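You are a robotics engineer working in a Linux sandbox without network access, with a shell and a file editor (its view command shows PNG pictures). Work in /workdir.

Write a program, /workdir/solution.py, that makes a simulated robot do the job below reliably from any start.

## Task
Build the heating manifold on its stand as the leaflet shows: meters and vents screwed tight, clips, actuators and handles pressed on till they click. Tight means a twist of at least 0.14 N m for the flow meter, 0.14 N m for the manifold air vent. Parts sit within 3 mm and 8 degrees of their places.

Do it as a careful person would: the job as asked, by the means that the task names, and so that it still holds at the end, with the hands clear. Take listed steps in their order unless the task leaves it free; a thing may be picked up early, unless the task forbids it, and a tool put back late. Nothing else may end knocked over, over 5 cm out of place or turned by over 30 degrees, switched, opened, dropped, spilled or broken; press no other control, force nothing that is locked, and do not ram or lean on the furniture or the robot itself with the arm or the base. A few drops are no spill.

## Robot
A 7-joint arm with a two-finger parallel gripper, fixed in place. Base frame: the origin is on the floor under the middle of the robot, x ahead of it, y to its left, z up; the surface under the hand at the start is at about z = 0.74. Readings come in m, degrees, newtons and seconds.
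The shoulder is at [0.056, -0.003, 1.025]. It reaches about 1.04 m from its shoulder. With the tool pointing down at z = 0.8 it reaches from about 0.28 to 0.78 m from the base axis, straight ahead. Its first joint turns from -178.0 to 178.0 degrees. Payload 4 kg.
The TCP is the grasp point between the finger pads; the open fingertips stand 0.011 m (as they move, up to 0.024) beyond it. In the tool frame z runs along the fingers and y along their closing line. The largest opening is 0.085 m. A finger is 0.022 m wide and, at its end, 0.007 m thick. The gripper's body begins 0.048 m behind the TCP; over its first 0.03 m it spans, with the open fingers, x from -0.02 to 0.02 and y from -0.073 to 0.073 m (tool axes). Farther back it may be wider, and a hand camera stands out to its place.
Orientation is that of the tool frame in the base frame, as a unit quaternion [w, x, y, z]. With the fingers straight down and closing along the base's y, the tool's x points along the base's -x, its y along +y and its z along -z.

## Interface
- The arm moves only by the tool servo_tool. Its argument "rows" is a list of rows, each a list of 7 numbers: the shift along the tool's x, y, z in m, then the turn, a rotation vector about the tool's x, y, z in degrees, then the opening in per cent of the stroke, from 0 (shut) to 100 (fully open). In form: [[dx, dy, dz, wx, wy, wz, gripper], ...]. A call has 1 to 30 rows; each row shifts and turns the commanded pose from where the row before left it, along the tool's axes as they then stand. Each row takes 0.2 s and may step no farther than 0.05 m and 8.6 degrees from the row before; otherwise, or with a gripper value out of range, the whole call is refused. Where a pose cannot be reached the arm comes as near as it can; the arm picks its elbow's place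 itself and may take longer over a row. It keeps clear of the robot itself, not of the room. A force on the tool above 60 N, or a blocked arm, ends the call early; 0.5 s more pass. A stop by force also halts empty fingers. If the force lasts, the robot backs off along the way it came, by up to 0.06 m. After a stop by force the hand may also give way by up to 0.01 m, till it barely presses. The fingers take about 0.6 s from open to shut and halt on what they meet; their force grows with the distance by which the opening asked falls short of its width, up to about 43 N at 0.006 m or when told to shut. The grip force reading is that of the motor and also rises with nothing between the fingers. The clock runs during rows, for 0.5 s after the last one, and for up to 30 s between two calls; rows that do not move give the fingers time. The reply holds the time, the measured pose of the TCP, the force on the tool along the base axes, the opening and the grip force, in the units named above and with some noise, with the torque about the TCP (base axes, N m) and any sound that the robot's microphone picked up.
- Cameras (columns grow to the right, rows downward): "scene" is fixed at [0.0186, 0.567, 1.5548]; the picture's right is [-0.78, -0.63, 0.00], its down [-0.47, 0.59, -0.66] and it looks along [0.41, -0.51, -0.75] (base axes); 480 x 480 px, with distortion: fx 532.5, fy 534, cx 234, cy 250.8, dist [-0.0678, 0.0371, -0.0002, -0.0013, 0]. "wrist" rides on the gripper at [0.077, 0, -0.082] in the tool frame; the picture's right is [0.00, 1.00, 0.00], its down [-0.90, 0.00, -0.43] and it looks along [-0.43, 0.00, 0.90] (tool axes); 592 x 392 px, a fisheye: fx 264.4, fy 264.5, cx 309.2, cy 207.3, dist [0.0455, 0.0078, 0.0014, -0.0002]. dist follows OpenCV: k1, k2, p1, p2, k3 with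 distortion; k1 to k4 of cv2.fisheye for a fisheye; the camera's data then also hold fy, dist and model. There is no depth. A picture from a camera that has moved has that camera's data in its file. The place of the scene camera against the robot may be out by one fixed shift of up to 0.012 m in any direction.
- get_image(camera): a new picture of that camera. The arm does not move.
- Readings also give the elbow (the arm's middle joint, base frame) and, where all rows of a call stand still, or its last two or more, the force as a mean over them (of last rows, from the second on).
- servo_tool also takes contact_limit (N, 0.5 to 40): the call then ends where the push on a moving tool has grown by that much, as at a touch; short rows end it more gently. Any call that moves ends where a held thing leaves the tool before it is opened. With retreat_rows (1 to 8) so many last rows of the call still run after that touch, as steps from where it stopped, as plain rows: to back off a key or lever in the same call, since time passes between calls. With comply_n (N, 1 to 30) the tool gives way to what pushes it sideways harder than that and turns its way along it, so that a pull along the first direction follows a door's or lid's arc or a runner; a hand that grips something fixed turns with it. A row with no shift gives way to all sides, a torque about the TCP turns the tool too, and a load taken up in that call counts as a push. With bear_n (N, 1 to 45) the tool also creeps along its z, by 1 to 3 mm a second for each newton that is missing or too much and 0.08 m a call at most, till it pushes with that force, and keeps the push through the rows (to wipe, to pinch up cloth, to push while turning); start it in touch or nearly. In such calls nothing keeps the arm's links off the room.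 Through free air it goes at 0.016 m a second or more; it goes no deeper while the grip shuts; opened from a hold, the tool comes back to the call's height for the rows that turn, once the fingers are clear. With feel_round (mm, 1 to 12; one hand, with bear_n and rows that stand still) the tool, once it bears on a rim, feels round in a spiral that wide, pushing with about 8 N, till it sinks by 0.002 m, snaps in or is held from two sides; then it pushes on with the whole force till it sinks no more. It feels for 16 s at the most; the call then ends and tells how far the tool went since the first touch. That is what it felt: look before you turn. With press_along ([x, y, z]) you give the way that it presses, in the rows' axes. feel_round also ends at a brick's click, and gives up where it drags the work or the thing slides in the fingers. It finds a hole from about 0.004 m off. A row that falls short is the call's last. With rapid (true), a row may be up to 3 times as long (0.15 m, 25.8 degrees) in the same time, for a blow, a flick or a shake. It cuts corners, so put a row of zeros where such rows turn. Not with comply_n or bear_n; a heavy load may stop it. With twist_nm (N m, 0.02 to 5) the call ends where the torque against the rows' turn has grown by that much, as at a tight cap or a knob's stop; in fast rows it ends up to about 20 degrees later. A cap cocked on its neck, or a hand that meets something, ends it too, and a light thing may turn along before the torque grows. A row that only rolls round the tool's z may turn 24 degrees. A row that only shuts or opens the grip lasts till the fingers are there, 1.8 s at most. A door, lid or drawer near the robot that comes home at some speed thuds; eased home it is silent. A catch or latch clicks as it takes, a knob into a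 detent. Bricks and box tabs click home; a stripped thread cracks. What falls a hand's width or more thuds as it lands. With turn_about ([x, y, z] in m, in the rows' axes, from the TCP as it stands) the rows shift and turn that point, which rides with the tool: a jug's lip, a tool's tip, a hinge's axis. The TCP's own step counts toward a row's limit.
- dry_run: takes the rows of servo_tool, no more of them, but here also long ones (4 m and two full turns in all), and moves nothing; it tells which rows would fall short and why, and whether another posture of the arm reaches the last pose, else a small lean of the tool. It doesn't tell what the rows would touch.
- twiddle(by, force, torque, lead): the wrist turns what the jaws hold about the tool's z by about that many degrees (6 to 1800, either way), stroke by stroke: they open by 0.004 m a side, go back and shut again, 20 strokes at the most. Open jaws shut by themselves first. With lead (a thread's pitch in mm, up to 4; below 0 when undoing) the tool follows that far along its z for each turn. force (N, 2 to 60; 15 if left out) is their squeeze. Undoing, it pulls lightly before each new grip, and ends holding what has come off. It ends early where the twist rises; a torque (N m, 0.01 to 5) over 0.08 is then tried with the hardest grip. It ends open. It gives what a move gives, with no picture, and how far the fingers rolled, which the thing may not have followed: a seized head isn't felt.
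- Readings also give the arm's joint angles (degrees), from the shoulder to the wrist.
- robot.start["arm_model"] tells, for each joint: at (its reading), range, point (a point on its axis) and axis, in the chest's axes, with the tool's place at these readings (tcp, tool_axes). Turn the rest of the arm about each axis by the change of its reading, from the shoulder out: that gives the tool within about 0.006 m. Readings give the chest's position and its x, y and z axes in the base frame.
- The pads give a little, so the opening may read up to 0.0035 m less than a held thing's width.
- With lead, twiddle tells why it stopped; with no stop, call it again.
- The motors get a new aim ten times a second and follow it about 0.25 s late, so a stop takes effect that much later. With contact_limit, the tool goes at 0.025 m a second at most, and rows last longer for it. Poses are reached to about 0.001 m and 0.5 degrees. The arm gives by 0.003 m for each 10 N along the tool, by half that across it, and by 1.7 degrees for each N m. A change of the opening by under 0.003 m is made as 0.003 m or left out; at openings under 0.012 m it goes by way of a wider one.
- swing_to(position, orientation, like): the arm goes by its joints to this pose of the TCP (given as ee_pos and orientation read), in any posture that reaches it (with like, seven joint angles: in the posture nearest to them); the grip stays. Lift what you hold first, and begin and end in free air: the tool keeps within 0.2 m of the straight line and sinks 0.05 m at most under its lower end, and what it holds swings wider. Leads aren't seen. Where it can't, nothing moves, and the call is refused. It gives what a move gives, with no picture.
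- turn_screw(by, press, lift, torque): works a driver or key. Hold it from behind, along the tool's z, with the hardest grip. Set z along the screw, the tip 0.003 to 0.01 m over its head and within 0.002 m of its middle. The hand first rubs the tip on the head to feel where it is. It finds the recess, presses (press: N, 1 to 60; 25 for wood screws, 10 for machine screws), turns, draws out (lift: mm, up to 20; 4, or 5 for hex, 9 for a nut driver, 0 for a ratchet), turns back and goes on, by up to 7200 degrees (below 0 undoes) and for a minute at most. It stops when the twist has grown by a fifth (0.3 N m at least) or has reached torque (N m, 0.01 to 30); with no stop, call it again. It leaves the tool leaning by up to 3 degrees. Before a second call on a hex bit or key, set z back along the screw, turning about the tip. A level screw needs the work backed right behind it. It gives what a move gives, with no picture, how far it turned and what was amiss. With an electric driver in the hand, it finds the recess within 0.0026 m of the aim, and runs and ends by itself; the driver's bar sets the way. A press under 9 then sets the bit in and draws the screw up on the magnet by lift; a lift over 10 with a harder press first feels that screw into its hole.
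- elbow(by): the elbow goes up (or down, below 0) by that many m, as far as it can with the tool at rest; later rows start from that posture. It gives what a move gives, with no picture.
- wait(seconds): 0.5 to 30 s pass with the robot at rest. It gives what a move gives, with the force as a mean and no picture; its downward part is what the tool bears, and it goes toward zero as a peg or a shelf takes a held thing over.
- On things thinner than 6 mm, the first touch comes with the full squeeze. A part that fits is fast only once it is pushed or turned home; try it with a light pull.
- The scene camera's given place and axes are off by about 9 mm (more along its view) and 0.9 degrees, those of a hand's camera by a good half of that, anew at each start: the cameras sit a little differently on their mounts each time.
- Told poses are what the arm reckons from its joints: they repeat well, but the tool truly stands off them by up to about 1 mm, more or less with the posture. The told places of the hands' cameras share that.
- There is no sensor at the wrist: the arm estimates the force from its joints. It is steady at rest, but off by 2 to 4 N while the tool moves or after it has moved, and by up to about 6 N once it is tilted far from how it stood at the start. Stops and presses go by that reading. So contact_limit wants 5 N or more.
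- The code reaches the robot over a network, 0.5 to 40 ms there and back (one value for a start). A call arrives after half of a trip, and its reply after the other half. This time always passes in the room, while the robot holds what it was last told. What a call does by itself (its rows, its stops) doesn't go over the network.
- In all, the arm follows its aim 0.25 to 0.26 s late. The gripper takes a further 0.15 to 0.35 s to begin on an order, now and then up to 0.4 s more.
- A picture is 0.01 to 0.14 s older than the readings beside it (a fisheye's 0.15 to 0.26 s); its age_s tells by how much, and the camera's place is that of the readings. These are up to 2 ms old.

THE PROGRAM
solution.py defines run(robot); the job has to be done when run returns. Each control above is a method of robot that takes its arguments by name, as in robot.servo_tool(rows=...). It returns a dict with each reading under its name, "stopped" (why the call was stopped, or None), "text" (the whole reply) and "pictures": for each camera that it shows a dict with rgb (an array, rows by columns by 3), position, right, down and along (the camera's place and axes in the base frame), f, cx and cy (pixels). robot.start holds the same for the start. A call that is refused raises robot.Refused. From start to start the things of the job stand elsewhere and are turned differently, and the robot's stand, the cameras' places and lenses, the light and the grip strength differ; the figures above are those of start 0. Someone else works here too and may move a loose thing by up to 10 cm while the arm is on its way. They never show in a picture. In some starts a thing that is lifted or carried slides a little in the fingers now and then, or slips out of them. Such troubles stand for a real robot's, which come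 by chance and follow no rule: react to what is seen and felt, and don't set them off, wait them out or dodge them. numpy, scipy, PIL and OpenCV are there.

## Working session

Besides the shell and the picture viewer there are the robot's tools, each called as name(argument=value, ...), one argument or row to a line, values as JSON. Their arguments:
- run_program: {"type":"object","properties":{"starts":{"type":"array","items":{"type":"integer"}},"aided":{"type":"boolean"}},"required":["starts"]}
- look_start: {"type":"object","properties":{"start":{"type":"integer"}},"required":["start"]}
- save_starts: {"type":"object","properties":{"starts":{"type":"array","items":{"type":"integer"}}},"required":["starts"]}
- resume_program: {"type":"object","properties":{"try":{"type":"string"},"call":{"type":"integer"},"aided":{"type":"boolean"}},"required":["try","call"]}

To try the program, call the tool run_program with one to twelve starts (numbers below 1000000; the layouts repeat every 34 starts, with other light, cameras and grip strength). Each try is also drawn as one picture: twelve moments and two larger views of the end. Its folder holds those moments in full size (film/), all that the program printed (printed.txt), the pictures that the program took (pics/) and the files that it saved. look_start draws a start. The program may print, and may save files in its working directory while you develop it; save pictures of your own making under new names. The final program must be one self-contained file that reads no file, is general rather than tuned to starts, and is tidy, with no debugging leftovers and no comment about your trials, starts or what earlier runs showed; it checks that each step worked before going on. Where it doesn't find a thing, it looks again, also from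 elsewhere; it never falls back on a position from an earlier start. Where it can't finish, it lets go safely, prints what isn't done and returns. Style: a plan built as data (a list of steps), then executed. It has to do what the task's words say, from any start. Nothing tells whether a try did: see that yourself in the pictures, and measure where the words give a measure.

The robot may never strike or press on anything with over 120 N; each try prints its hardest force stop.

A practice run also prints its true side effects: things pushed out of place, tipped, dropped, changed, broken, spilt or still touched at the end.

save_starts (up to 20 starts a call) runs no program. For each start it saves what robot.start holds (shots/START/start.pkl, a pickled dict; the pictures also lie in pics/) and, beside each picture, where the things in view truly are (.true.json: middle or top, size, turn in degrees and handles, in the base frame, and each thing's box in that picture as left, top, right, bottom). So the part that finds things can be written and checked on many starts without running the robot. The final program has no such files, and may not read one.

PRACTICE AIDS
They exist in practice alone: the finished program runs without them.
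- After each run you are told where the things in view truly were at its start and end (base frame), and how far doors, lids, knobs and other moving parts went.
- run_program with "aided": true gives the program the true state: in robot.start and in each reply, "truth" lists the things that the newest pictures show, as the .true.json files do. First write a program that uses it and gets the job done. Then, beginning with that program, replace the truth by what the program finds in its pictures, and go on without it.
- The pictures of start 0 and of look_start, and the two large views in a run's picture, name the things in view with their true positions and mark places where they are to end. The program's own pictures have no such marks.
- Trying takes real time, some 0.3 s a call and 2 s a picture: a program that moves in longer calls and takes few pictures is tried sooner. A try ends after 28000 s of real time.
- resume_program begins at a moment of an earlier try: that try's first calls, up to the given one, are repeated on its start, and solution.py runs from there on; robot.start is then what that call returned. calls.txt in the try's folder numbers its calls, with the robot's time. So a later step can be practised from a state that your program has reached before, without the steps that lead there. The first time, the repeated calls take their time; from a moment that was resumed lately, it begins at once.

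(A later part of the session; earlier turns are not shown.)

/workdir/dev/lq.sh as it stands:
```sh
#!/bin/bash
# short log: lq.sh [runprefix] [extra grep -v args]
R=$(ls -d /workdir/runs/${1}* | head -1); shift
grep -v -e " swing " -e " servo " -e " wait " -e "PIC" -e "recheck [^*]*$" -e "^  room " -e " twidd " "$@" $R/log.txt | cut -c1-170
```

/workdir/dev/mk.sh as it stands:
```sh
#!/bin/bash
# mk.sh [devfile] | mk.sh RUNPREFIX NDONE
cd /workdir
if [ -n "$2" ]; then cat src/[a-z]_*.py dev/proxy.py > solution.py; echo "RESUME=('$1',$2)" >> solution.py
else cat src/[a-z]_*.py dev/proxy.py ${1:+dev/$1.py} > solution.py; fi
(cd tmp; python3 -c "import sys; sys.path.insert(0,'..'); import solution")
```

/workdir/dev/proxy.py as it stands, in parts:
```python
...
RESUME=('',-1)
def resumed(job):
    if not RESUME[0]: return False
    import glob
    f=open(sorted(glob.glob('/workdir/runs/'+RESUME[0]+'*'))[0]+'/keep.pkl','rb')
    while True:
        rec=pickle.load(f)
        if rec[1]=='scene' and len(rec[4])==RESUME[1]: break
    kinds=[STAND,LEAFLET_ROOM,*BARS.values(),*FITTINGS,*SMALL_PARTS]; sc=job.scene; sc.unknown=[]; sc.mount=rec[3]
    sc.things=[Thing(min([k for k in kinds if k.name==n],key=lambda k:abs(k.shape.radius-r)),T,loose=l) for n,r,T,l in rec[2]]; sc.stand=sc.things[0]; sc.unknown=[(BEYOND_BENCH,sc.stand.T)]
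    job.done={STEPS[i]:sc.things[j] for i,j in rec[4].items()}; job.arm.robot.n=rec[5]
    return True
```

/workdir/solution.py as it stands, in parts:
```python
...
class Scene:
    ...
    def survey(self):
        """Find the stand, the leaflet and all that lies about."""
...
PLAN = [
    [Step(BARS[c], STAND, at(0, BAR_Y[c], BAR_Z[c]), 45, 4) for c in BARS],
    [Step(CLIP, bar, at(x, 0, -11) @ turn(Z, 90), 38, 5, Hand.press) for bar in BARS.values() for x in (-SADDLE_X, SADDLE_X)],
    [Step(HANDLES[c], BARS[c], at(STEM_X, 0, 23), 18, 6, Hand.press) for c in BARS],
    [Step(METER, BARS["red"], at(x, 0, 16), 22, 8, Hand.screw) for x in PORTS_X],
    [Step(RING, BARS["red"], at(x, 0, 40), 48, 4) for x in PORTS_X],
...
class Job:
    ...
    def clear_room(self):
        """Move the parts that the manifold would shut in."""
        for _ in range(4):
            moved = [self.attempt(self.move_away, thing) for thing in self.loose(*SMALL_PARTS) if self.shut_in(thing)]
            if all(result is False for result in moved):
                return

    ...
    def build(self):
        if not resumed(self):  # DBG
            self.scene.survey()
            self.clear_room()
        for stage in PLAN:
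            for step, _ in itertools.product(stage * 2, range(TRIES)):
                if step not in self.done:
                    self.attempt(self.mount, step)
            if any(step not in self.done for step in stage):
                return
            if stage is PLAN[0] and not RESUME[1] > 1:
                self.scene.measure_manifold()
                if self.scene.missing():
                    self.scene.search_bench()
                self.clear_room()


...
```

```bash
cd /workdir && cat > tmp/ed1.py <<'EOF'
import sys; sys.path.insert(0,'/workdir')
from dev.ed import *
sub('i_job','''        if not resumed(self):  # DBG
            self.scene.survey()
            self.clear_room()
''','''        self.scene.survey()
        self.clear_room()
''')
sub('i_job','if stage is PLAN[0] and not RESUME[1] > 1:','if stage is PLAN[0]:')
open('/workdir/dev/proxy.py','a').write('''
_build=Job.build
def build(job):
    if resumed(job):
        job.scene.survey=lambda:None
        if RESUME[1]>1: job.scene.measure_manifold=lambda:None
    _build(job)
Job.build=build
''')
EOF
./py tmp/ed1.py; cat > dev/fin.sh <<'EOF'
#!/bin/bash
# fin.sh: the clean, final solution.py
cd /workdir; cat src/[a-z]_*.py | grep -v '# DBG$' > solution.py
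(cd tmp; python3 -c "import sys; sys.path.insert(0,'..'); import solution"); grep -n -w -e log -e keep -e DBG -e Proxy solution.py | grep -v -e np.log -e 'keep\b[^(]' -e 'keep$' -e 'log lightness' -e 'log of' -e 'log likel'; wc -l solution.py
EOF
chmod +x dev/fin.sh; dev/fin.sh; awk 'length>140' solution.py | wc -l; python3 -m pyflakes solution.py 2>&1 | head; sleep 100; tail -n 3 tmp/r1.txt tmp/r2.txt | cut -c1-200; dev/mk.sh
```

```text
2143 solution.py
1
python3.13: No module named pyflakes
==> tmp/r1.txt <==
14 [] done 19 moves 35 deg 10032 41s {}
15 [] done 19 moves 39 deg 10803 67s {'ASIDE flow meter ': 1}
16 [] done 19 moves 35 deg 10584 60s {'ASIDE air vent ': 1, 'ASIDE flow meter ': 1, 'PUSH red handle ': 1}

==> tmp/r2.txt <==
31 [] done 19 moves 39 deg 10335 68s {'ASIDE actuator ': 1}
32 [] done 19 moves 34 deg 9667 50s {'ASIDE saddle clip ': 1}
33 [] done 19 moves 34 deg 9955 51s {'ASIDE air vent ': 1}
```

run_program(
  starts=[53,54,56,57,58,59,60,61,62],
  aided=true,
)

```text
start 53: the program ran to its end; ended at 3027 s after 1684 calls; force stops 0; side effects: none; picture: runs/040_start53/film.png
truly, at the start (base frame, m): flow bar middle [0.335, 0.192, 0.782], turned -90.0 degrees; return bar middle [0.335, -0.188, 0.782], turned -90.0 degrees; red lock ring middle [0.552, 0.439, 0.747], turned -123.0 degrees; red lock ring middle [0.474, 0.278, 0.747], turned 169.0 degrees; red lock ring middle [0.65, 0.046, 0.747], turned -21.0 degrees; saddle clip middle [0.656, -0.1, 0.748], turned -101.0 degrees; saddle clip middle [0.666, 0.169, 0.748], turned 117.0 degrees; saddle clip middle [0.401, -0.002, 0.748], turned -82.0 degrees; saddle clip middle [0.566, -0.286, 0.748], turned -72.0 degrees; flow meter middle [0.644, 0.316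, 0.751], turned 0.0 degrees; valve actuator middle [0.678, -0.206, 0.76], turned 113.0 degrees; flow meter middle [0.377, 0.431, 0.751], turned 55.0 degrees; valve actuator middle [0.464, -0.168, 0.76], turned -34.0 degrees; flow meter middle [0.558, -0.146, 0.754], turned -151.0 degrees; valve actuator middle [0.425, -0.346, 0.76], turned 70.0 degrees; manifold air vent middle [0.622, 0.404, 0.754], turned 59.0 degrees
truly, at the end (base frame, m): flow bar middle [0.569, 0.006, 0.857], turned -90.0 degrees; return bar middle [0.48, 0.007, 0.802], turned -90.0 degrees; red lock ring middle [0.57, -0.05, 0.909], turned -172.0 degrees; red lock ring middle [0.57, -0.001, 0.909], turned 117.0 degrees; red lock ring middle [0.57, 0.049, 0.909], turned -18.0 degrees; saddle clip middle [0.48, -0.088, 0.814], turned -90.0 degrees; saddle clip middle [0.57, 0.088, 0.869], turned 90.0 degrees; saddle clip middle [0.48, 0.088, 0.814], turned -90.0 degrees; saddle clip middle [0.57, -0.088, 0.869], turned -90.0 degrees; flow meter middle [0.569, 0.05, 0.91], turned 0.0 degrees; valve actuator middle [0.48, 0.001, 0.851], turned -90.0 degrees; flow meter middle [0.569, 0.0, 0.91], turned 172.0 degrees; valve actuator middle [0.48, 0.051, 0.851], turned -90.0 degrees; flow meter middle [0.57, -0.05, 0.91], turned 51.0 degrees; valve actuator middle [0.48, -0.049, 0.851], turned 117.0 degrees; manifold air vent middle [0.57, -0.128, 0.907], turned -114.0 degrees
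Setback: the held thing left the tool; the commanded pose is now the measured one
Setback: the held thing left the tool; the commanded pose is now the measured one
Setback: the actuator is not where it was
Setback: stopped in row 3: the held thing left the tool; the commanded pose is now the measured one
Setback: something is in the way on the bench
The manifold is built.

start 54: the program ran to its end; ended at 2933 s after 1595 calls; force stops 0; side effects: none; picture: runs/040_start54/film.png
truly, at the start (base frame, m): flow bar middle [0.172, 0.372, 0.782], turned -45.0 degrees; return bar middle [0.441, 0.104, 0.782], turned -45.0 degrees; red lock ring middle [0.185, 0.608, 0.747], turned -122.0 degrees; red lock ring middle [0.328, 0.492, 0.747], turned 95.0 degrees; red lock ring middle [0.375, 0.268, 0.747], turned -52.0 degrees; saddle clip middle [0.421, 0.221, 0.748], turned -97.0 degrees; saddle clip middle [0.499, 0.552, 0.748], turned 135.0 degrees; saddle clip middle [0.68, 0.266, 0.748], turned 59.0 degrees; saddle clip middle [0.524, 0.452, 0.748], turned -143.0 degrees; flow meter middle [0.18, 0.49, 0.751], turned 110.0 degrees; valve actuator middle [0.67, 0.07, 0.76], turned 79.0 degrees; flow meter middle [0.053, 0.552, 0.751], turned 18.0 degrees; valve actuator middle [0.453, 0.006, 0.76], turned -48.0 degrees; flow meter middle [0.413, 0.531, 0.751], turned -110.0 degrees; valve actuator middle [0.785, 0.134, 0.76], turned 142.0 degrees; manifold air vent middle [0.305, 0.679, 0.754], turned 60.0 degrees
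truly, at the end (base frame, m): flow bar middle [0.469, 0.407, 0.857], turned -45.0 degrees; return bar middle [0.405, 0.344, 0.802], turned -45.0 degrees; red lock ring middle [0.474, 0.403, 0.909], turned -145.0 degrees; red lock ring middle [0.509, 0.367, 0.909], turned 98.0 degrees; red lock ring middle [0.438, 0.438, 0.909], turned -127.0 degrees; saddle clip middle [0.472, 0.277, 0.814], turned 135.0 degrees; saddle clip middle [0.412, 0.465, 0.869], turned 135.0 degrees; saddle clip middle [0.536, 0.341, 0.869], turned 135.0 degrees; saddle clip middle [0.348, 0.402, 0.814], turned -45.0 degrees; flow meter middle [0.438, 0.438, 0.91], turned 45.0 degrees; valve actuator middle [0.445, 0.304, 0.851], turned -33.0 degrees; flow meter middle [0.509, 0.367, 0.91], turned 150.0 degrees; valve actuator middle [0.375, 0.374, 0.851], turned -46.0 degrees; flow meter middle [0.474, 0.402, 0.91], turned -91.0 degrees; valve actuator middle [0.41, 0.339, 0.851], turned -30.0 degrees; manifold air vent middle [0.564, 0.312, 0.907], turned -61.0 degrees
Setback: stopped in row 4: the held thing left the tool; the commanded pose is now the measured one
Setback: the arm can't swing there
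Setback: the actuator is not where it was
The manifold is built.

start 56: the program ran to its end; ended at 2630 s after 1424 calls; force stops 0; side effects: none; picture: runs/040_start56/film.png
truly, at the start (base frame, m): flow bar middle [0.291, 0.234, 0.776], turned -89.0 degrees; return bar middle [0.335, -0.188, 0.782], turned -90.0 degrees; red lock ring middle [0.7, 0.283, 0.747], turned -168.0 degrees; red lock ring middle [0.359, 0.056, 0.747], turned 159.0 degrees; red lock ring middle [0.398, 0.402, 0.747], turned 5.0 degrees; saddle clip middle [0.527, 0.374, 0.748], turned -57.0 degrees; saddle clip middle [0.64, 0.011, 0.748], turned -126.0 degrees; saddle clip middle [0.417, -0.13, 0.748], turned -139.0 degrees; saddle clip middle [0.545, -0.223, 0.748], turned -156.0 degrees; flow meter middle [0.507, 0.2, 0.751], turned -38.0 degrees; valve actuator middle [0.638, 0.083, 0.76], turned -83.0 degrees; flow meter middle [0.461, 0.285, 0.751], turned -87.0 degrees; valve actuator middle [0.624, -0.328, 0.76], turned -22.0 degrees; flow meter middle [0.384, 0.154, 0.751], turned 154.0 degrees; valve actuator middle [0.576, -0.467, 0.76], turned -98.0 degrees; manifold air vent middle [0.552, 0.473, 0.754], turned 105.0 degrees
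truly, at the end (base frame, m): flow bar middle [0.57, 0.007, 0.857], turned -90.0 degrees; return bar middle [0.48, 0.006, 0.802], turned -90.0 degrees; red lock ring middle [0.57, 0.001, 0.909], turned 173.0 degrees; red lock ring middle [0.57, 0.05, 0.909], turned 150.0 degrees; red lock ring middle [0.57, -0.05, 0.909], turned -63.0 degrees; saddle clip middle [0.57, 0.088, 0.869], turned -90.0 degrees; saddle clip middle [0.48, 0.088, 0.814], turned -90.0 degrees; saddle clip middle [0.48, -0.088, 0.814], turned -90.0 degrees; saddle clip middle [0.57, -0.088, 0.869], turned -90.0 degrees; flow meter middle [0.57, 0.051, 0.91], turned 22.0 degrees; valve actuator middle [0.48, 0.05, 0.851], turned 40.0 degrees; flow meter middle [0.57, -0.049, 0.91], turned 172.0 degrees; valve actuator middle [0.48, 0.0, 0.851], turned 82.0 degrees; flow meter middle [0.57, 0.001, 0.91], turned -115.0 degrees; valve actuator middle [0.48, -0.05, 0.851], turned 51.0 degrees; manifold air vent middle [0.569, -0.127, 0.907], turned -101.0 degrees
Setback: the lock ring is not where it was
The manifold is built.

start 57: the program ran to its end; ended at 4224 s after 2563 calls; force stops 1, the hardest at 77 N; side effects: none; picture: runs/040_start57/film.png
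truly, at the start (base frame, m): flow bar middle [0.335, 0.192, 0.782], turned -90.0 degrees; return bar middle [0.335, -0.188, 0.782], turned -90.0 degrees; red lock ring middle [0.401, 0.387, 0.747], turned -166.0 degrees; red lock ring middle [0.418, 0.201, 0.747], turned -59.0 degrees; red lock ring middle [0.694, 0.163, 0.747], turned 36.0 degrees; saddle clip middle [0.283, 0.132, 0.748], turned 17.0 degrees; saddle clip middle [0.522, 0.448, 0.748], turned 117.0 degrees; saddle clip middle [0.59, -0.423, 0.748], turned -23.0 degrees; saddle clip middle [0.474, -0.161, 0.748], turned 96.0 degrees; flow meter middle [0.506, 0.165, 0.751], turned 78.0 degrees; valve actuator middle [0.412, -0.089, 0.76], turned -77.0 degrees; flow meter middle [0.341, 0.423, 0.751], turned 160.0 degrees; valve actuator middle [0.33, -0.454, 0.76], turned -160.0 degrees; flow meter middle [0.464, 0.345, 0.776], turned -57.0 degrees; valve actuator middle [0.664, -0.133, 0.76], turned -169.0 degrees; manifold air vent middle [0.512, 0.367, 0.754], turned 105.0 degrees
truly, at the end (base frame, m): flow bar middle [0.57, 0.007, 0.857], turned -90.0 degrees; return bar middle [0.477, -0.122, 0.805], turned -99.0 degrees; red lock ring middle [0.571, -0.05, 0.909], turned 124.0 degrees; red lock ring middle [0.57, 0.0, 0.909], turned -65.0 degrees; red lock ring middle [0.57, 0.05, 0.909], turned -52.0 degrees; saddle clip middle [0.558, -0.043, 0.767], turned 5.0 degrees; saddle clip middle [0.57, 0.088, 0.87], turned 90.0 degrees; saddle clip middle [0.57, -0.088, 0.869], turned -89.0 degrees; saddle clip middle [0.568, -0.204, 0.748], turned -130.0 degrees; flow meter middle [0.57, 0.05, 0.91], turned -168.0 degrees; valve actuator middle [0.412, -0.089, 0.76], turned -77.0 degrees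; flow meter middle [0.57, 0.0, 0.91], turned 113.0 degrees; valve actuator middle [0.33, -0.454, 0.76], turned -160.0 degrees; flow meter middle [0.57, -0.05, 0.91], turned -172.0 degrees; valve actuator middle [0.664, -0.133, 0.76], turned -169.0 degrees; manifold air vent middle [0.57, -0.128, 0.907], turned 24.0 degrees
se is now the measured one
Setback: the fingers meet something
Setback: the held thing left the tool; the commanded pose is now the measured one
Setback: stopped in row 8: the force on the tool passed its limit at 77 N (the readings are from after the stop); the commanded pose is now the measured one
Setback: stopped in row 6: the held thing left the tool; the commanded pose is now the measured one
Setback: the held thing left the tool; the commanded pose is now the measured one
Setback: the held thing left the tool; the commanded pose is now the measured one
Setback: the air vent does not get tight
Setback: stopped in row 2: the held thing left the tool; the commanded pose is now the measured one
Setback: stopped in row 3: the held thing left the tool; the commanded pose is now the measured one
Setback: stopped in row 3: the held thing left the tool; the commanded pose is now the measured one
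Setback: stopped in row 3: the held thing left the tool; the commanded pose is now the measured one
Setback: stopped in row 3: the held thing left the tool; the commanded pose is now the measured one
Setback: stopped in row 3: the held thing left the tool; the commanded pose is now the measured one
Setback: stopped in row 2: the held thing left the tool; the commanded pose is now the measured one
Setback: stopped in row 3: the held thing left the tool; the commanded pose is now the measured one
Setback: stopped in row 3: the held thing left the tool; the commanded pose is now the measured one
Setback: stopped in row 3: the held thing left the tool; the commanded pose is now the measured one
Setback: stopped in row 3: the held thing left the tool; the commanded pose is now the measured one
Setback: stopped in row 3: the held thing left the tool; the commanded pose is now the measured one
Setback: stopped in row 3: the held thing left the tool; the commanded pose is now the measured one
Setback: stopped in row 3: the held thing left the tool; the commanded pose is now the measured one
Setback: stopped in row 3: the held thing left the tool; the commanded pose is now the measured one
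Setback: stopped in row 3: the held thing left the tool; the commanded pose is now the measured one
Setback: stopped in row 2: the held thing left the tool; the commanded pose is now the measured one
Setback: stopped in row 4: the held thing left the tool; the commanded pose is now the measured one
Setback: the hand does not get to its place
Not done: air vent, actuator, actuator, actuator

start 58: the program ran to its end; ended at 2898 s after 1622 calls; force stops 0; side effects: none; picture: runs/040_start58/film.png
truly, at the start (base frame, m): flow bar middle [0.208, 0.337, 0.782], turned -45.0 degrees; return bar middle [0.476, 0.068, 0.782], turned -45.0 degrees; red lock ring middle [0.065, 0.389, 0.747], turned 163.0 degrees; red lock ring middle [0.44, 0.577, 0.747], turned 116.0 degrees; red lock ring middle [0.351, 0.706, 0.747], turned -106.0 degrees; saddle clip middle [0.589, 0.416, 0.748], turned -140.0 degrees; saddle clip middle [0.345, 0.206, 0.748], turned -51.0 degrees; saddle clip middle [0.653, 0.118, 0.748], turned 97.0 degrees; saddle clip middle [0.563, 0.078, 0.748], turned -107.0 degrees; flow meter middle [0.364, 0.41, 0.754], turned -4.0 degrees; valve actuator middle [0.617, -0.095, 0.76], turned 34.0 degrees; flow meter middle [0.339, 0.333, 0.754], turned -167.0 degrees; valve actuator middle [0.88, 0.002, 0.76], turned 87.0 degrees; flow meter middle [0.064, 0.518, 0.751], turned 163.0 degrees; valve actuator middle [0.576, 0.205, 0.76], turned -109.0 degrees; manifold air vent middle [0.027, 0.585, 0.754], turned 99.0 degrees
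truly, at the end (base frame, m): flow bar middle [0.505, 0.373, 0.857], turned -45.0 degrees; return bar middle [0.441, 0.308, 0.802], turned -45.0 degrees; red lock ring middle [0.544, 0.333, 0.909], turned 112.0 degrees; red lock ring middle [0.474, 0.403, 0.909], turned 104.0 degrees; red lock ring middle [0.509, 0.368, 0.909], turned -119.0 degrees; saddle clip middle [0.447, 0.43, 0.869], turned 135.0 degrees; saddle clip middle [0.383, 0.366, 0.814], turned -45.0 degrees; saddle clip middle [0.571, 0.305, 0.869], turned -45.0 degrees; saddle clip middle [0.508, 0.242, 0.814], turned -45.0 degrees; flow meter middle [0.509, 0.368, 0.91], turned 156.0 degrees; valve actuator middle [0.446, 0.304, 0.851], turned 135.0 degrees; flow meter middle [0.474, 0.403, 0.91], turned 55.0 degrees; valve actuator middle [0.481, 0.268, 0.851], turned -69.0 degrees; flow meter middle [0.545, 0.333, 0.91], turned -150.0 degrees; valve actuator middle [0.41, 0.339, 0.851], turned 165.0 degrees; manifold air vent middle [0.6, 0.277, 0.907], turned -145.0 degrees
The manifold is built.

start 59: the program ran to its end; ended at 2607 s after 1435 calls; force stops 0; side effects: none; picture: runs/040_start59/film.png
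truly, at the start (base frame, m): flow bar middle [0.276, 0.223, 0.776], turned -93.0 degrees; return bar middle [0.335, -0.188, 0.782], turned -90.0 degrees; red lock ring middle [0.431, 0.178, 0.747], turned 113.0 degrees; red lock ring middle [0.561, 0.437, 0.747], turned 139.0 degrees; red lock ring middle [0.33, 0.033, 0.747], turned -141.0 degrees; saddle clip middle [0.648, 0.037, 0.748], turned 103.0 degrees; saddle clip middle [0.669, 0.333, 0.748], turned 98.0 degrees; saddle clip middle [0.637, -0.096, 0.748], turned 120.0 degrees; saddle clip middle [0.339, -0.518, 0.748], turned 95.0 degrees; flow meter middle [0.502, 0.235, 0.751], turned -169.0 degrees; valve actuator middle [0.757, -0.382, 0.76], turned 95.0 degrees; flow meter middle [0.526, 0.365, 0.751], turned -178.0 degrees; valve actuator middle [0.549, -0.183, 0.76], turned -158.0 degrees; flow meter middle [0.393, 0.014, 0.751], turned 29.0 degrees; valve actuator middle [0.662, -0.21, 0.76], turned 104.0 degrees; manifold air vent middle [0.403, 0.3, 0.754], turned 117.0 degrees
truly, at the end (base frame, m): flow bar middle [0.57, 0.007, 0.857], turned -90.0 degrees; return bar middle [0.48, 0.007, 0.802], turned -90.0 degrees; red lock ring middle [0.57, 0.05, 0.909], turned 91.0 degrees; red lock ring middle [0.57, -0.049, 0.909], turned 87.0 degrees; red lock ring middle [0.57, 0.0, 0.909], turned 178.0 degrees; saddle clip middle [0.48, 0.088, 0.814], turned -90.0 degrees; saddle clip middle [0.57, 0.088, 0.869], turned 90.0 degrees; saddle clip middle [0.48, -0.088, 0.814], turned -90.0 degrees; saddle clip middle [0.57, -0.088, 0.869], turned -90.0 degrees; flow meter middle [0.57, 0.0, 0.91], turned -180.0 degrees; valve actuator middle [0.48, -0.05, 0.851], turned 60.0 degrees; flow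 meter middle [0.57, -0.05, 0.91], turned 180.0 degrees; valve actuator middle [0.48, 0.05, 0.851], turned -93.0 degrees; flow meter middle [0.57, 0.05, 0.91], turned -180.0 degrees; valve actuator middle [0.48, 0.0, 0.851], turned -90.0 degrees; manifold air vent middle [0.569, -0.128, 0.907], turned -99.0 degrees
The manifold is built.

start 60: the program ran to its end; ended at 1672 s after 1044 calls; force stops 0; side effects: none; picture: runs/040_start60/film.png
truly, at the start (base frame, m): flow bar middle [0.285, 0.092, 0.782], turned -90.0 degrees; return bar middle [0.285, -0.288, 0.782], turned -90.0 degrees; red lock ring middle [0.578, -0.033, 0.747], turned 116.0 degrees; red lock ring middle [0.372, 0.353, 0.747], turned 12.0 degrees; red lock ring middle [0.702, 0.144, 0.747], turned 4.0 degrees; saddle clip middle [0.502, 0.187, 0.748], turned -167.0 degrees; saddle clip middle [0.224, 0.134, 0.748], turned 41.0 degrees; saddle clip middle [0.514, -0.451, 0.748], turned 32.0 degrees; saddle clip middle [0.659, -0.538, 0.748], turned 76.0 degrees; flow meter middle [0.372, 0.097, 0.751], turned -68.0 degrees; valve actuator middle [0.515, -0.256, 0.76], turned -180.0 degrees; flow meter middle [0.482, 0.314, 0.751], turned -150.0 degrees; valve actuator middle [0.319, -0.527, 0.76], turned -163.0 degrees; flow meter middle [0.537, 0.034, 0.754], turned 43.0 degrees; valve actuator middle [0.392, -0.421, 0.76], turned -46.0 degrees; manifold air vent middle [0.504, 0.099, 0.754], turned 135.0 degrees
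truly, at the end (base frame, m): flow bar middle [0.521, -0.094, 0.857], turned -90.0 degrees; return bar middle [0.431, -0.093, 0.802], turned -90.0 degrees; red lock ring middle [0.578, -0.033, 0.747], turned 116.0 degrees; red lock ring middle [0.372, 0.353, 0.747], turned 12.0 degrees; red lock ring middle [0.595, 0.3, 0.747], turned 2.0 degrees; saddle clip middle [0.52, -0.012, 0.869], turned -90.0 degrees; saddle clip middle [0.43, -0.012, 0.814], turned 90.0 degrees; saddle clip middle [0.43, -0.188, 0.814], turned 89.0 degrees; saddle clip middle [0.687, 0.113, 0.75], turned 141.0 degrees; flow meter middle [0.372, 0.097, 0.751], turned -68.0 degrees; valve actuator middle [0.515, -0.256, 0.76], turned -180.0 degrees; flow meter middle [0.482, 0.314, 0.751], turned -150.0 degrees; valve actuator middle [0.319, -0.527, 0.76], turned -163.0 degrees; flow meter middle [0.635, 0.22, 0.751], turned 60.0 degrees; valve actuator middle [0.392, -0.421, 0.76], turned -46.0 degrees; manifold air vent middle [0.436, -0.337, 0.754], turned -90.0 degrees
Setback: the air vent is not where it was
Setback: the hand has no room there, as it now holds the part
Setback: the held thing left the tool; the commanded pose is now the measured one
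Setback: no saddle clip can be picked up
Setback: the held thing left the tool; the commanded pose is now the measured one
Setback: no saddle clip can be picked up
Setback: no saddle clip can be picked up
Setback: no saddle clip can be picked up
Setback: no saddle clip can be picked up
Setback: no saddle clip can be picked up
Setback: no saddle clip can be picked up
Setback: no saddle clip can be picked up
Setback: no saddle clip can be picked up
Setback: no saddle clip can be picked up
Not done: saddle clip, blue handle, red handle, flow meter, flow meter, flow meter, lock ring, lock ring, lock ring, air vent, air vent, actuator, actuator, actuator

start 61: the program ran to its end; ended at 5033 s after 2760 calls; force stops 0; side effects: mf actuator2 on the floor; picture: runs/040_start61/film.png
truly, at the start (base frame, m): flow bar middle [0.243, 0.372, 0.782], turned -45.0 degrees; return bar middle [0.512, 0.104, 0.782], turned -45.0 degrees; red lock ring middle [0.354, 0.393, 0.747], turned -40.0 degrees; red lock ring middle [0.21, 0.516, 0.747], turned 160.0 degrees; red lock ring middle [0.461, 0.617, 0.747], turned -16.0 degrees; saddle clip middle [0.077, 0.48, 0.748], turned -35.0 degrees; saddle clip middle [0.093, 0.642, 0.748], turned -56.0 degrees; saddle clip middle [0.724, 0.183, 0.748], turned 40.0 degrees; saddle clip middle [0.392, 0.231, 0.748], turned 134.0 degrees; flow meter middle [0.403, 0.644, 0.751], turned -84.0 degrees; valve actuator middle [0.632, 0.268, 0.76], turned -85.0 degrees; flow meter middle [0.358, 0.483, 0.751], turned 76.0 degrees; valve actuator middle [0.46, 0.276, 0.76], turned -49.0 degrees; flow meter middle [0.54, 0.549, 0.751], turned -150.0 degrees; valve actuator middle [0.773, 0.073, 0.76], turned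 11.0 degrees; manifold air vent middle [0.324, 0.767, 0.754], turned -38.0 degrees
truly, at the end (base frame, m): flow bar middle [0.54, 0.407, 0.857], turned -45.0 degrees; return bar middle [0.476, 0.345, 0.802], turned -45.0 degrees; red lock ring middle [0.509, 0.438, 0.909], turned -45.0 degrees; red lock ring middle [0.58, 0.368, 0.909], turned 31.0 degrees; red lock ring middle [0.544, 0.404, 0.909], turned -27.0 degrees; saddle clip middle [0.419, 0.402, 0.814], turned -45.0 degrees; saddle clip middle [0.482, 0.465, 0.869], turned -45.0 degrees; saddle clip middle [0.543, 0.277, 0.814], turned -45.0 degrees; saddle clip middle [0.607, 0.341, 0.869], turned 135.0 degrees; flow meter middle [0.58, 0.367, 0.91], turned 135.0 degrees; valve actuator middle [0.445, 0.375, 0.851], turned -30.0 degrees; flow meter middle [0.544, 0.403, 0.91], turned -150.0 degrees; flow meter middle [0.509, 0.438, 0.91], turned 60.0 degrees; valve actuator middle [0.481, 0.34, 0.851], turned -142.0 degrees; manifold air vent middle [0.635, 0.312, 0.907], turned -10.0 degrees; red butterfly handle middle [0.451, 0.496, 0.896], turned 135.0 degrees
Setback: the held thing left the tool; the commanded pose is now the measured one
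Setback: the hand has no room there, as it now holds the part
Setback: the held thing left the tool; the commanded pose is now the measured one
Setback: the air vent is not where it was
Setback: the air vent is not where it was
Setback: the actuator is not where it was
Setback: stopped in row 4: the held thing left the tool; the commanded pose is now the measured one
Setback: no actuator is found
Setback: no actuator is found
Setback: no actuator is found
Setback: no actuator is found
Setback: no actuator is found
Setback: no actuator is found
Setback: no actuator is found
Setback: no actuator is found
Setback: no actuator is found
Setback: no actuator is found
Setback: no actuator is found
Setback: no actuator is found
Not done: actuator

start 62: the program ran to its end; ended at 2914 s after 1601 calls; force stops 0; side effects: none; picture: runs/040_start62/film.png
truly, at the start (base frame, m): flow bar middle [0.137, 0.408, 0.782], turned -45.0 degrees; return bar middle [0.516, 0.181, 0.776], turned -138.0 degrees; red lock ring middle [0.254, 0.541, 0.747], turned 108.0 degrees; red lock ring middle [0.0, 0.64, 0.747], turned 17.0 degrees; red lock ring middle [0.41, 0.623, 0.747], turned -167.0 degrees; saddle clip middle [0.202, 0.508, 0.748], turned 35.0 degrees; saddle clip middle [0.063, 0.571, 0.748], turned 98.0 degrees; saddle clip middle [0.432, 0.55, 0.748], turned -34.0 degrees; saddle clip middle [0.306, 0.345, 0.748], turned -5.0 degrees; flow meter middle [0.011, 0.747, 0.751], turned -68.0 degrees; valve actuator middle [0.718, 0.154, 0.76], turned 84.0 degrees; flow meter middle [0.531, 0.447, 0.751], turned -134.0 degrees; valve actuator middle [0.32, 0.252, 0.76], turned 50.0 degrees; flow meter middle [0.272, 0.409, 0.754], turned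 61.0 degrees; valve actuator middle [0.575, -0.034, 0.76], turned 130.0 degrees; manifold air vent middle [0.292, 0.493, 0.754], turned 23.0 degrees
truly, at the end (base frame, m): flow bar middle [0.434, 0.443, 0.857], turned -45.0 degrees; return bar middle [0.37, 0.379, 0.802], turned -45.0 degrees; red lock ring middle [0.438, 0.439, 0.909], turned 151.0 degrees; red lock ring middle [0.474, 0.403, 0.909], turned -37.0 degrees; red lock ring middle [0.403, 0.475, 0.909], turned -6.0 degrees; saddle clip middle [0.437, 0.313, 0.814], turned -45.0 degrees; saddle clip middle [0.376, 0.501, 0.869], turned -45.0 degrees; saddle clip middle [0.501, 0.376, 0.869], turned -45.0 degrees; saddle clip middle [0.313, 0.437, 0.814], turned -45.0 degrees; flow meter middle [0.474, 0.403, 0.91], turned -147.0 degrees; valve actuator middle [0.375, 0.375, 0.851], turned -15.0 degrees; flow meter middle [0.403, 0.474, 0.91], turned -154.0 degrees; valve actuator middle [0.339, 0.41, 0.851], turned -23.0 degrees; flow meter middle [0.438, 0.438, 0.91], turned -149.0 degrees; valve actuator middle [0.41, 0.339, 0.851], turned -45.0 degrees; manifold air vent middle [0.465, 0.284, 0.852], turned -86.0 degrees
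The manifold is built.
```

```bash
cd /workdir; dev/lq.sh 040_start57 -e FIND -e inhand -e refit -e "  set " -e "recheck" | grep -v -e "^  hover" -e "^  press" | sed -n 1,140p | cut -c1-140
```

```text
STAND [1.35]
CALIB 0.62 [3.8 0.2 0.1] [5.249e+02 1.000e-01 7.399e+02] -90.05 wall 49 cpu 4
LEAF [(1.25, array([ -1., 216.]))] wall 94 cpu 9
ASIDE flow meter [506. 165. 751.] [ 469. -212.  755.]
ASIDE saddle clip [ 474. -161.  748.] [ 445. -338.  748.]
MOVE return bar True cost 0.5 lean 0 0 w 0.032 [ 335. -188.  783.] [480.   0. 807.]
SETBACK stopped in row 5: the held thing left the tool; the commanded pose is now the measured one 
  seated? return bar 1.55
  searched return bar [[-6.0, -45.0, 63.0, 0]]
MOVE return bar True cost 0.2 lean 0 0 w 0.032 [480.   7. 802.] [480.   0. 807.]
DONE return bar 0 resume 217 wall 436 cpu 67
MOVE flow bar True cost 0.5 lean 0 0 w 0.032 [335. 192. 783.] [570.   0. 862.]
SETBACK stopped in row 4: the held thing left the tool; the commanded pose is now the measured one 
  searched flow bar [[-190.0, -191.0, 47.0, 15]]
MOVE flow bar True cost 2.7 lean 14 0 w 0.032 [334. 191. 787.] [570.   0. 862.]
  grip flow bar 0.28 0.44 0.6
DONE flow bar 1 resume 279 wall 501 cpu 75
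CALIB 0.41 [3.8 0.3 0. ] [(array([ 0.1,  0.1, -0. ]), 0.09), (array([-0.1,  0.6, -0. ]), 0.15), (array([-0.5, -0. ,  0. ]), 0.06)] wall 525 
MOVE saddle clip False cost 8.0 lean 4 4 w 0.051000000000000004 [282. 132. 748.] [ 414. -384.  748.]
MOVE saddle clip False cost 3.5 lean 34 55 w 0.051000000000000004 [ 405. -400.  748.] [ 445. -440.  740.]
MOVE saddle clip True cost 3.3 lean 0 0 w 0.051000000000000004 [ 445. -440.  758.] [481.  88. 796.]
DONE saddle clip 2 resume 397 wall 625 cpu 81
MOVE saddle clip False cost 3.5 lean 49 40 w 0.051000000000000004 [ 445. -320.  748.] [ 445. -320.  740.]
REFUSED swing_to swing<travel<carry it found no way there; nothing moved [-8.4, 34.1, 2.0, 116.9, -105.2, -50.1, 38.2] [0.4441, -0.302, 0.89
MOVE saddle clip True cost 3.2 lean 0 0 w 0.051000000000000004 [ 445. -320.  758.] [481. -88. 796.]
DONE saddle clip 3 resume 481 wall 715 cpu 84
MOVE saddle clip False cost 6.5 lean 34 55 w 0.051000000000000004 [522. 448. 748.] [525. 480. 740.]
SETBACK the fingers meet something 
MOVE saddle clip False cost 1.8 lean 5 5 w 0.051000000000000004 [565. 481. 748.] [540. 471. 748.]
MOVE saddle clip False cost 3.5 lean 44 45 w 0.051000000000000004 [525. 480. 748.] [525. 480. 740.]
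MOVE saddle clip True cost 1.3 lean 0 0 w 0.051000000000000004 [525. 480. 758.] [570.  89. 851.]
DONE saddle clip 4 resume 603 wall 855 cpu 93
MOVE saddle clip False cost 1.0 lean 0 0 w 0.051000000000000004 [ 590. -423.  748.] [ 467. -360.  748.]
MOVE saddle clip False cost 5.5 lean 34 55 w 0.051000000000000004 [ 485. -360.  748.] [ 485. -360.  740.]
MOVE saddle clip True cost 1.1 lean 0 0 w 0.051000000000000004 [ 485. -360.  758.] [570. -87. 851.]
DONE saddle clip 5 resume 700 wall 962 cpu 97
MOVE blue handle False cost 1.1 lean 15 15 w 0.05 [ 559. -204.  748.] [ 556. -245.  747.]
MOVE blue handle False cost 10.3 lean 44 45 w 0.05 [ 565. -240.  747.] [ 565. -240.  740.]
MOVE blue handle True cost 0.4 lean 0 0 w 0.05 [ 565. -240.  750.] [481. 132. 830.]
SETBACK the held thing left the tool; the commanded pose is now the measured one 
  seated? blue handle 0.0
  searched blue handle [[158.0, 50.0, 8.0, 90]]
MOVE blue handle False cost 2.5 lean 30 30 w 0.05 [ 575. -158.  748.] [ 445. -331.  747.]
SETBACK stopped in row 8: the force on the tool passed its limit at 77 N (the readings are from after the stop); the commanded pose is now t
MOVE blue handle False cost 3.3 lean 50 50 w 0.05 [ 575. -158.  748.] [ 560. -289.  747.]
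MOVE blue handle False cost 3.0 lean 54 35 w 0.05 [ 565. -280.  747.] [ 565. -240.  740.]
MOVE blue handle True cost 0.4 lean 0 0 w 0.05 [ 565. -240.  750.] [481. 132. 830.]
SETBACK stopped in row 6: the held thing left the tool; the commanded pose is now the measured one 
  searched blue handle [[446.0, 17.0, 8.0, 90]]
MOVE blue handle False cost 1.0 lean 0 0 w 0.05 [ 542. -446.  748.] [ 450. -391.  747.]
  grip blue handle 0.04 0.22 -4.7
MOVE blue handle False cost 2.9 lean 44 45 w 0.05 [ 445. -400.  747.] [ 445. -400.  740.]
MOVE blue handle True cost 0.5 lean 0 0 w 0.05 [ 445. -400.  750.] [481. 132. 830.]
  felt -1.3
DONE blue handle 6 resume 1006 wall 1323 cpu 112
MOVE red handle False cost 4.1 lean 25 25 w 0.05 [657.  41. 748.] [ 576. -240.  747.]
MOVE red handle False cost 3.2 lean 44 45 w 0.05 [ 565. -240.  747.] [ 565. -240.  740.]
MOVE red handle True cost 0.4 lean 0 0 w 0.05 [ 565. -240.  750.] [570. 133. 885.]
DONE red handle 7 resume 1115 wall 1441 cpu 116
MOVE flow meter True cost 5.7 lean 41 55 w 0.014400000000000001 [ 485. -240.  751.] [570.  51. 878.]
  screw flow meter 0 the twist at the wrist rose to the torque asked for -4.0 
DONE flow meter 8 resume 1171 wall 1560 cpu 119
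MOVE flow meter True cost 0.3 lean 0 0 w 0.014400000000000001 [464. 345. 776.] [570.   1. 878.]
SETBACK the held thing left the tool; the commanded pose is now the measured one 
  searched flow meter [[-341.0, -30.0, 11.0, 97]]
MOVE flow meter False cost 0.7 lean 1 1 w 0.014400000000000001 [341. 423. 751.] [381. 452. 755.]
  grip flow meter 0.34 0.57 -0.7
MOVE flow meter True cost 2.9 lean 41 55 w 0.014400000000000001 [365. 480. 751.] [570.   1. 878.]
SETBACK the held thing left the tool; the commanded pose is now the measured one 
  searched flow meter [[-496.0, -227.0, 11.0, 97]]
MOVE flow meter True cost 2.4 lean 46 49 w 0.014400000000000001 [298. 496. 751.] [570.   1. 878.]
  screw flow meter 0 the twist at the wrist rose to the torque asked for -3.6 
DONE flow meter 9 resume 1325 wall 1804 cpu 137
ASIDE air vent [503. 397. 754.] [379. 505. 754.]
MOVE flow meter False cost 3.2 lean 6 6 w 0.064 [495. 341. 751.] [525. 288. 755.]
MOVE flow meter True cost 6.0 lean 41 55 w 0.014400000000000001 [525. 320. 751.] [570. -49. 878.]
  screw flow meter 0 the twist at the wrist rose to the torque asked for -4.6 
DONE flow meter 10 resume 1447 wall 2003 cpu 145
MOVE lock ring True cost 2.0 lean 0 0 w 0.025 [694. 163. 747.] [570.  51. 902.]
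  grip lock ring 0.28 0.62 -1.0
  felt -0.5
DONE lock ring 11 resume 1503 wall 2068 cpu 148
MOVE lock ring True cost 3.3 lean 0 0 w 0.025 [418. 201. 747.] [570.   1. 902.]
DONE lock ring 12 resume 1546 wall 2118 cpu 151
MOVE lock ring True cost 3.2 lean 0 0 w 0.025 [401. 387. 747.] [570. -49. 902.]
DONE lock ring 13 resume 1586 wall 2165 cpu 154
MOVE air vent False cost 0.3 lean 0 0 w 0.028399999999999998 [475. 240. 754.] [499. 265. 754.]
MOVE air vent True cost 11.1 lean 37 54 w 0.028399999999999998 [485. 240. 754.] [ 481. -128.  823.]
  screw air vent 0 it has come off its thread and is still held -0.6 heard: pop
SETBACK the air vent does not get tight 
MOVE air vent True cost 0.2 lean 0 0 w 0.028399999999999998 [ 479. -128.  855.] [ 481. -128.  823.]
SETBACK stopped in row 2: the held thing left the tool; the commanded pose is now the measured one 
  seated? air vent 0.65
  searched air vent [[128.0, -45.0, 116.0, 1]]
MOVE air vent True cost 0.2 lean 0 0 w 0.028399999999999998 [ 480. -128.  855.] [ 481. -128.  823.]
SETBACK stopped in row 3: the held thing left the tool; the commanded pose is now the measured one 
  seated? air vent 0.71
  searched air vent [[128.0, -45.0, 115.0, 1]]
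MOVE air vent True cost 0.2 lean 0 0 w 0.028399999999999998 [ 480. -128.  855.] [ 481. -128.  823.]
SETBACK stopped in row 3: the held thing left the tool; the commanded pose is now the measured one 
  seated? air vent 0.93
  searched air vent [[128.0, -45.0, 115.0, 2]]
MOVE air vent True cost 0.2 lean 0 0 w 0.028399999999999998 [ 481. -128.  855.] [ 481. -128.  823.]
SETBACK stopped in row 3: the held thing left the tool; the commanded pose is now the measured one 
  seated? air vent 1.04
  searched air vent [[128.0, -45.0, 115.0, 1]]
MOVE air vent True cost 0.2 lean 0 0 w 0.028399999999999998 [ 480. -128.  855.] [ 481. -128.  823.]
SETBACK stopped in row 3: the held thing left the tool; the commanded pose is now the measured one 
  seated? air vent 0.62
  searched air vent [[128.0, -45.0, 116.0, 2]]
MOVE air vent True cost 0.2 lean 0 0 w 0.028399999999999998 [ 480. -128.  855.] [ 570. -127.  878.]
SETBACK stopped in row 3: the held thing left the tool; the commanded pose is now the measured one 
  seated? air vent 0.66
  searched air vent [[128.0, -45.0, 116.0, 1]]
MOVE air vent True cost 0.2 lean 0 0 w 0.028399999999999998 [ 479. -128.  855.] [ 570. -127.  878.]
SETBACK stopped in row 2: the held thing left the tool; the commanded pose is now the measured one 
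  seated? air vent 0.75
  searched air vent [[128.0, -45.0, 116.0, 1]]
MOVE air vent True cost 0.2 lean 0 0 w 0.028399999999999998 [ 480. -127.  855.] [ 570. -127.  878.]
SETBACK stopped in row 3: the held thing left the tool; the commanded pose is now the measured one 
  seated? air vent 0.66
  searched air vent [[128.0, -45.0, 116.0, 1]]
MOVE air vent True cost 0.2 lean 0 0 w 0.028399999999999998 [ 480. -127.  855.] [ 570. -127.  878.]
SETBACK stopped in row 3: the held thing left the tool; the commanded pose is now the measured one 
  seated? air vent 0.72
  searched air vent [[128.0, -44.0, 116.0, 1]]
MOVE air vent True cost 0.2 lean 0 0 w 0.028399999999999998 [ 481. -128.  855.] [ 570. -127.  878.]
SETBACK stopped in row 3: the held thing left the tool; the commanded pose is now the measured one 
  seated? air vent 0.9
  searched air vent [[129.0, -44.0, 115.0, 1]]
MOVE air vent True cost 0.2 lean 0 0 w 0.028399999999999998 [ 481. -128.  855.] [ 570. -127.  878.]
SETBACK stopped in row 3: the held thing left the tool; the commanded pose is now the measured one 
  seated? air vent 0.73
  searched air vent [[128.0, -46.0, 115.0, 2]]
MOVE air vent True cost 0.2 lean 0 0 w 0.028399999999999998 [ 480. -128.  855.] [ 481. -128.  823.]
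SETBACK stopped in row 3: the held thing left the tool; the commanded pose is now the measured one 
  seated? air vent 0.97
  searched air vent [[128.0, -46.0, 115.0, 1]]
MOVE air vent True cost 0.2 lean 0 0 w 0.028399999999999998 [ 479. -129.  855.] [ 481. -128.  823.]
SETBACK stopped in row 3: the held thing left the tool; the commanded pose is now the measured one 
```

```bash
cd /workdir && L=runs/040_start57/log.txt; grep -n -B12 -A6 "SETBACK stopped in row 8" $L | cut -c1-190; echo; n=$(grep -n "screw air vent" $L | head -1 | cut -d: -f1); sed -n "$((n-32)),$((n+30))p" $L | grep -v -e settle -e recheck | cut -c1-260
```

```text
865-  searched blue handle [[158.0, 50.0, 8.0, 90]]
866-795 servo order<move<travel 1247.5 [ 524.2 -155.6  966.5] F [1.6, -0.1, -2.1] w 0.0 31.4
867-796 swing swing<travel<look_at 1249.2 [ 574.9 -228.   831.7] F [1.3, -0.2, -1.1] q [-33, 53, -2, 67, -14, 71, 128] w 0.0 31.6
868-798 PIC 133 view<look_at<look_round
869-799 swing swing<travel<look_at 1254.9 [ 534.8 -217.7  829.5] F [2.2, 0.5, -3.9] q [-41, 58, -1, 65, -26, 83, 50] w 0.0 31.6
870-801 PIC 134 view<look_at<look_round
871-  recheck flow meter  0.58 1.74 [ 0.  -0.5 -0. ]
872-  recheck actuator  1.43 1.74 [ 0.2 -0.2  0. ]
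873-  recheck blue handle * 1.18 2.19 [-0.2 -0.3 -0. ]
874-MOVE blue handle False cost 2.5 lean 30 30 w 0.05 [ 575. -158.  748.] [ 445. -331.  747.]
875-802 swing swing<travel<reach_round 1262.5 [ 574.6 -156.1  975. ] F [1.3, 0.9, -3.5] q [-29, 49, 1, 51, -23, 100, -47] w 0.0 31.0
876-803 servo order<move<travel 1264.5 [ 578.2 -159.6  903.5] F [1.4, -0.7, -3.0] w 0.0096 3.3 stopped in row 8: the force on the tool passed its limit at 77 N (the readings are from after t
877:SETBACK stopped in row 8: the force on the tool passed its limit at 77 N (the readings are from after the stop); the commanded pose is now the measured one 
878-804 servo order<move<rise 1266.4 [ 577.1 -159.1  954.3] F [1.3, -0.4, -3.6] w 0.0 0.0
879-805 swing swing<travel<look_at 1274.6 [ 554.7 -222.6  873.4] F [0.5, 1.5, -1.6] q [-32, 47, 1, 70, -16, 73, 99] w 0.0 0.0
880-806 servo order<move<travel 1275.9 [ 554.7 -222.6  832.6] F [0.7, 0.6, -0.4] w 0.0 0.1
881-808 PIC 135 view<look_at<look_round
882-809 swing swing<travel<look_at 1279.5 [ 495.8 -196.9  813. ] F [1.9, 1.4, -1.9] q [-47, 43, 0, 106, -54, 47, 91] w 0.0 0.1
883-811 PIC 136 view<look_at<look_round

1641 swing swing<travel<carry 2762.3 [394.4 -19.7 897.6] F [-1.7, 1.2, 0.5] q [24, 23, 3, 118, 32, 56, -127] w 0.0288 18.5
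1642 swing swing<travel<carry 2764.9 [ 476.5 -110.7  889.4] F [-1.5, 0.9, 2.8] q [22, 38, 2, 120, 70, 59, -154] w 0.0288 18.4
1644 PIC 248 view<look_at_load<carry
  inhand air vent 414 0.37
  refit return bar 0.43 [-0.8  1.4 -0. ] -0.09
1651 servo order<move<lower 2774.4 [ 474.7 -110.4  861.1] F [-1.6, 0.4, 3.7] w 0.0288 17.5 stopped in row 9: TOUCH
1652 servo order<hold<lower_to 2775.5 [ 475.1 -110.4  861.2] F [-2.9, -1.8, 3.5] w 0.0288 17.5
  set air vent True [ 0.1 -0.8  3.8] [-2.9 -1.8  3.5] 
1653 servo order<hold<jaws 2776.8 [ 475.5 -109.9  860.9] F [-1.2, 0.8, 2.2] w 0.0372 0.1
1654 servo order<hold<let_go 2777.7 [ 475.4 -110.   860.9] F [-1.3, 1.0, 2.3] w 0.0372 0.1
1655 servo order<move<rise 2779.7 [ 475.8 -110.   921.3] F [-2.3, 0.8, 2.7] w 0.0372 0.2
1656 swing swing<travel<reach_round 2784.2 [ 425.8 -138.9  952.5] F [-1.5, 0.6, 2.2] q [1, 24, -2, 104, 32, 68, -78] w 0.0372 0.1
1657 swing swing<travel<reach_round 2788.2 [ 479.7 -126.3  963.6] F [0.7, 0.6, -0.5] q [-17, 22, 0, 95, 0, 63, -13] w 0.0372 0.1
1658 servo order<move<travel 2789.5 [ 479.2 -126.1  923.8] F [1.3, 0.9, 0.8] w 0.0372 0.0
1659 servo order<hold<jaws 2790.9 [ 479.2 -126.1  923.8] F [1.4, 0.9, 0.8] w 0.04 0.1
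1661 PIC 249 view<reach_round<screw
  hover air vent 0.41 0.97 [-0.1 -1.1  0. ] 0.0
1668 servo order<move<lower 2801.0 [ 478.8 -127.8  873.1] F [0.5, 0.8, -0.4] w 0.04 0.1
1669 servo order<hold<reach_round 2801.9 [ 478.9 -127.8  873.4] F [0.7, 0.6, -0.3] w 0.04 0.0
1670 twidd order<screw<mount 2821.0 [ 478.8 -128.   872.8] F [2.2, -0.4, -1.1] w 0.0288 38.9 by=1080 heard: pop fingers rolled: 264.0 strokes: 3 stopped: it has come off its thread and is still held
  screw air vent 0 it has come off its thread and is still held -0.6 heard: pop
1671 servo order<move<rise 2822.9 [ 478.4 -127.2  932.7] F [1.4, 0.3, -0.8] w 0.0288 0.0 heard: snap
SETBACK the air vent does not get tight 
1672 servo order<move<rise 2824.9 [ 479.3 -127.2  982.8] F [-0.4, 1.6, -0.1] w 0.0288 0.0
1673 servo order<hold<jaws 2826.6 [ 479.2 -127.2  982.6] F [-0.4, 1.7, -0.2] w 0.0 31.5
1674 swing swing<travel<look_at 2828.8 [479.6 -87.4 959.4] F [0.4, 0.0, -1.6] q [-11, 21, 1, 97, 0, 62, -78] w 0.0 31.1
1676 PIC 250 view<look_at<look_round
1677 swing swing<travel<look_at 2832.5 [444.8 -50.1 928.4] F [-1.1, 1.5, 1.8] q [18, 26, -1, 109, 39, 64, -72] w 0.0 31.2
1679 PIC 251 view<look_at<look_round
MOVE air vent True cost 0.2 lean 0 0 w 0.028399999999999998 [ 479. -128.  855.] [ 481. -128.  823.]
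1680 swing swing<travel<reach_round 2842.9 [ 479.2 -127.7  962.6] F [0.7, 1.1, -1.1] q [-18, 22, -2, 94, 1, 64, 76] w 0.0 31.2
1681 servo order<move<travel 2844.2 [ 479.3 -127.7  921.9] F [0.5, 1.6, -1.3] w 0.0 31.3
1682 servo order<hold<jaws 2845.8 [ 479.3 -127.6  921.9] F [0.6, 1.3, -1.4] w 0.04 0.1
1684 PIC 252 view<reach_round<pick
  hover air vent 1.14 0.98 [-0.2  0.1  0. ] 0.0
1691 servo order<move<lower 2855.8 [ 478.7 -127.7  872.8] F [0.5, 0.1, -1.1] w 0.04 0.0
1692 servo order<hold<reach_round 2856.7 [ 478.7 -127.7  873. ] F [0.5, 0.3, -1.0] w 0.04 0.1
1693 servo order<hold<jaws 2858.2 [ 479.5 -128.3  872.3] F [1.9, -0.8, 0.0] w 0.0288 38.9
1694 servo order<hold<grip 2859.2 [ 479.5 -128.3  872.3] F [2.0, -0.9, 0.0] w 0.0288 38.5
1696 PIC 253 view<pick<set_on
1697 servo order<move<pick 2861.8 [ 479.3 -125.3  883.7] F [2.8, 3.8, -8.5] w 0.0288 38.6 heard: pop
1698 servo order<move<rise 2863.1 [ 478.2 -124.1  910.4] F [8.2, 4.3, -32.7] w 0.0292 39.1
```

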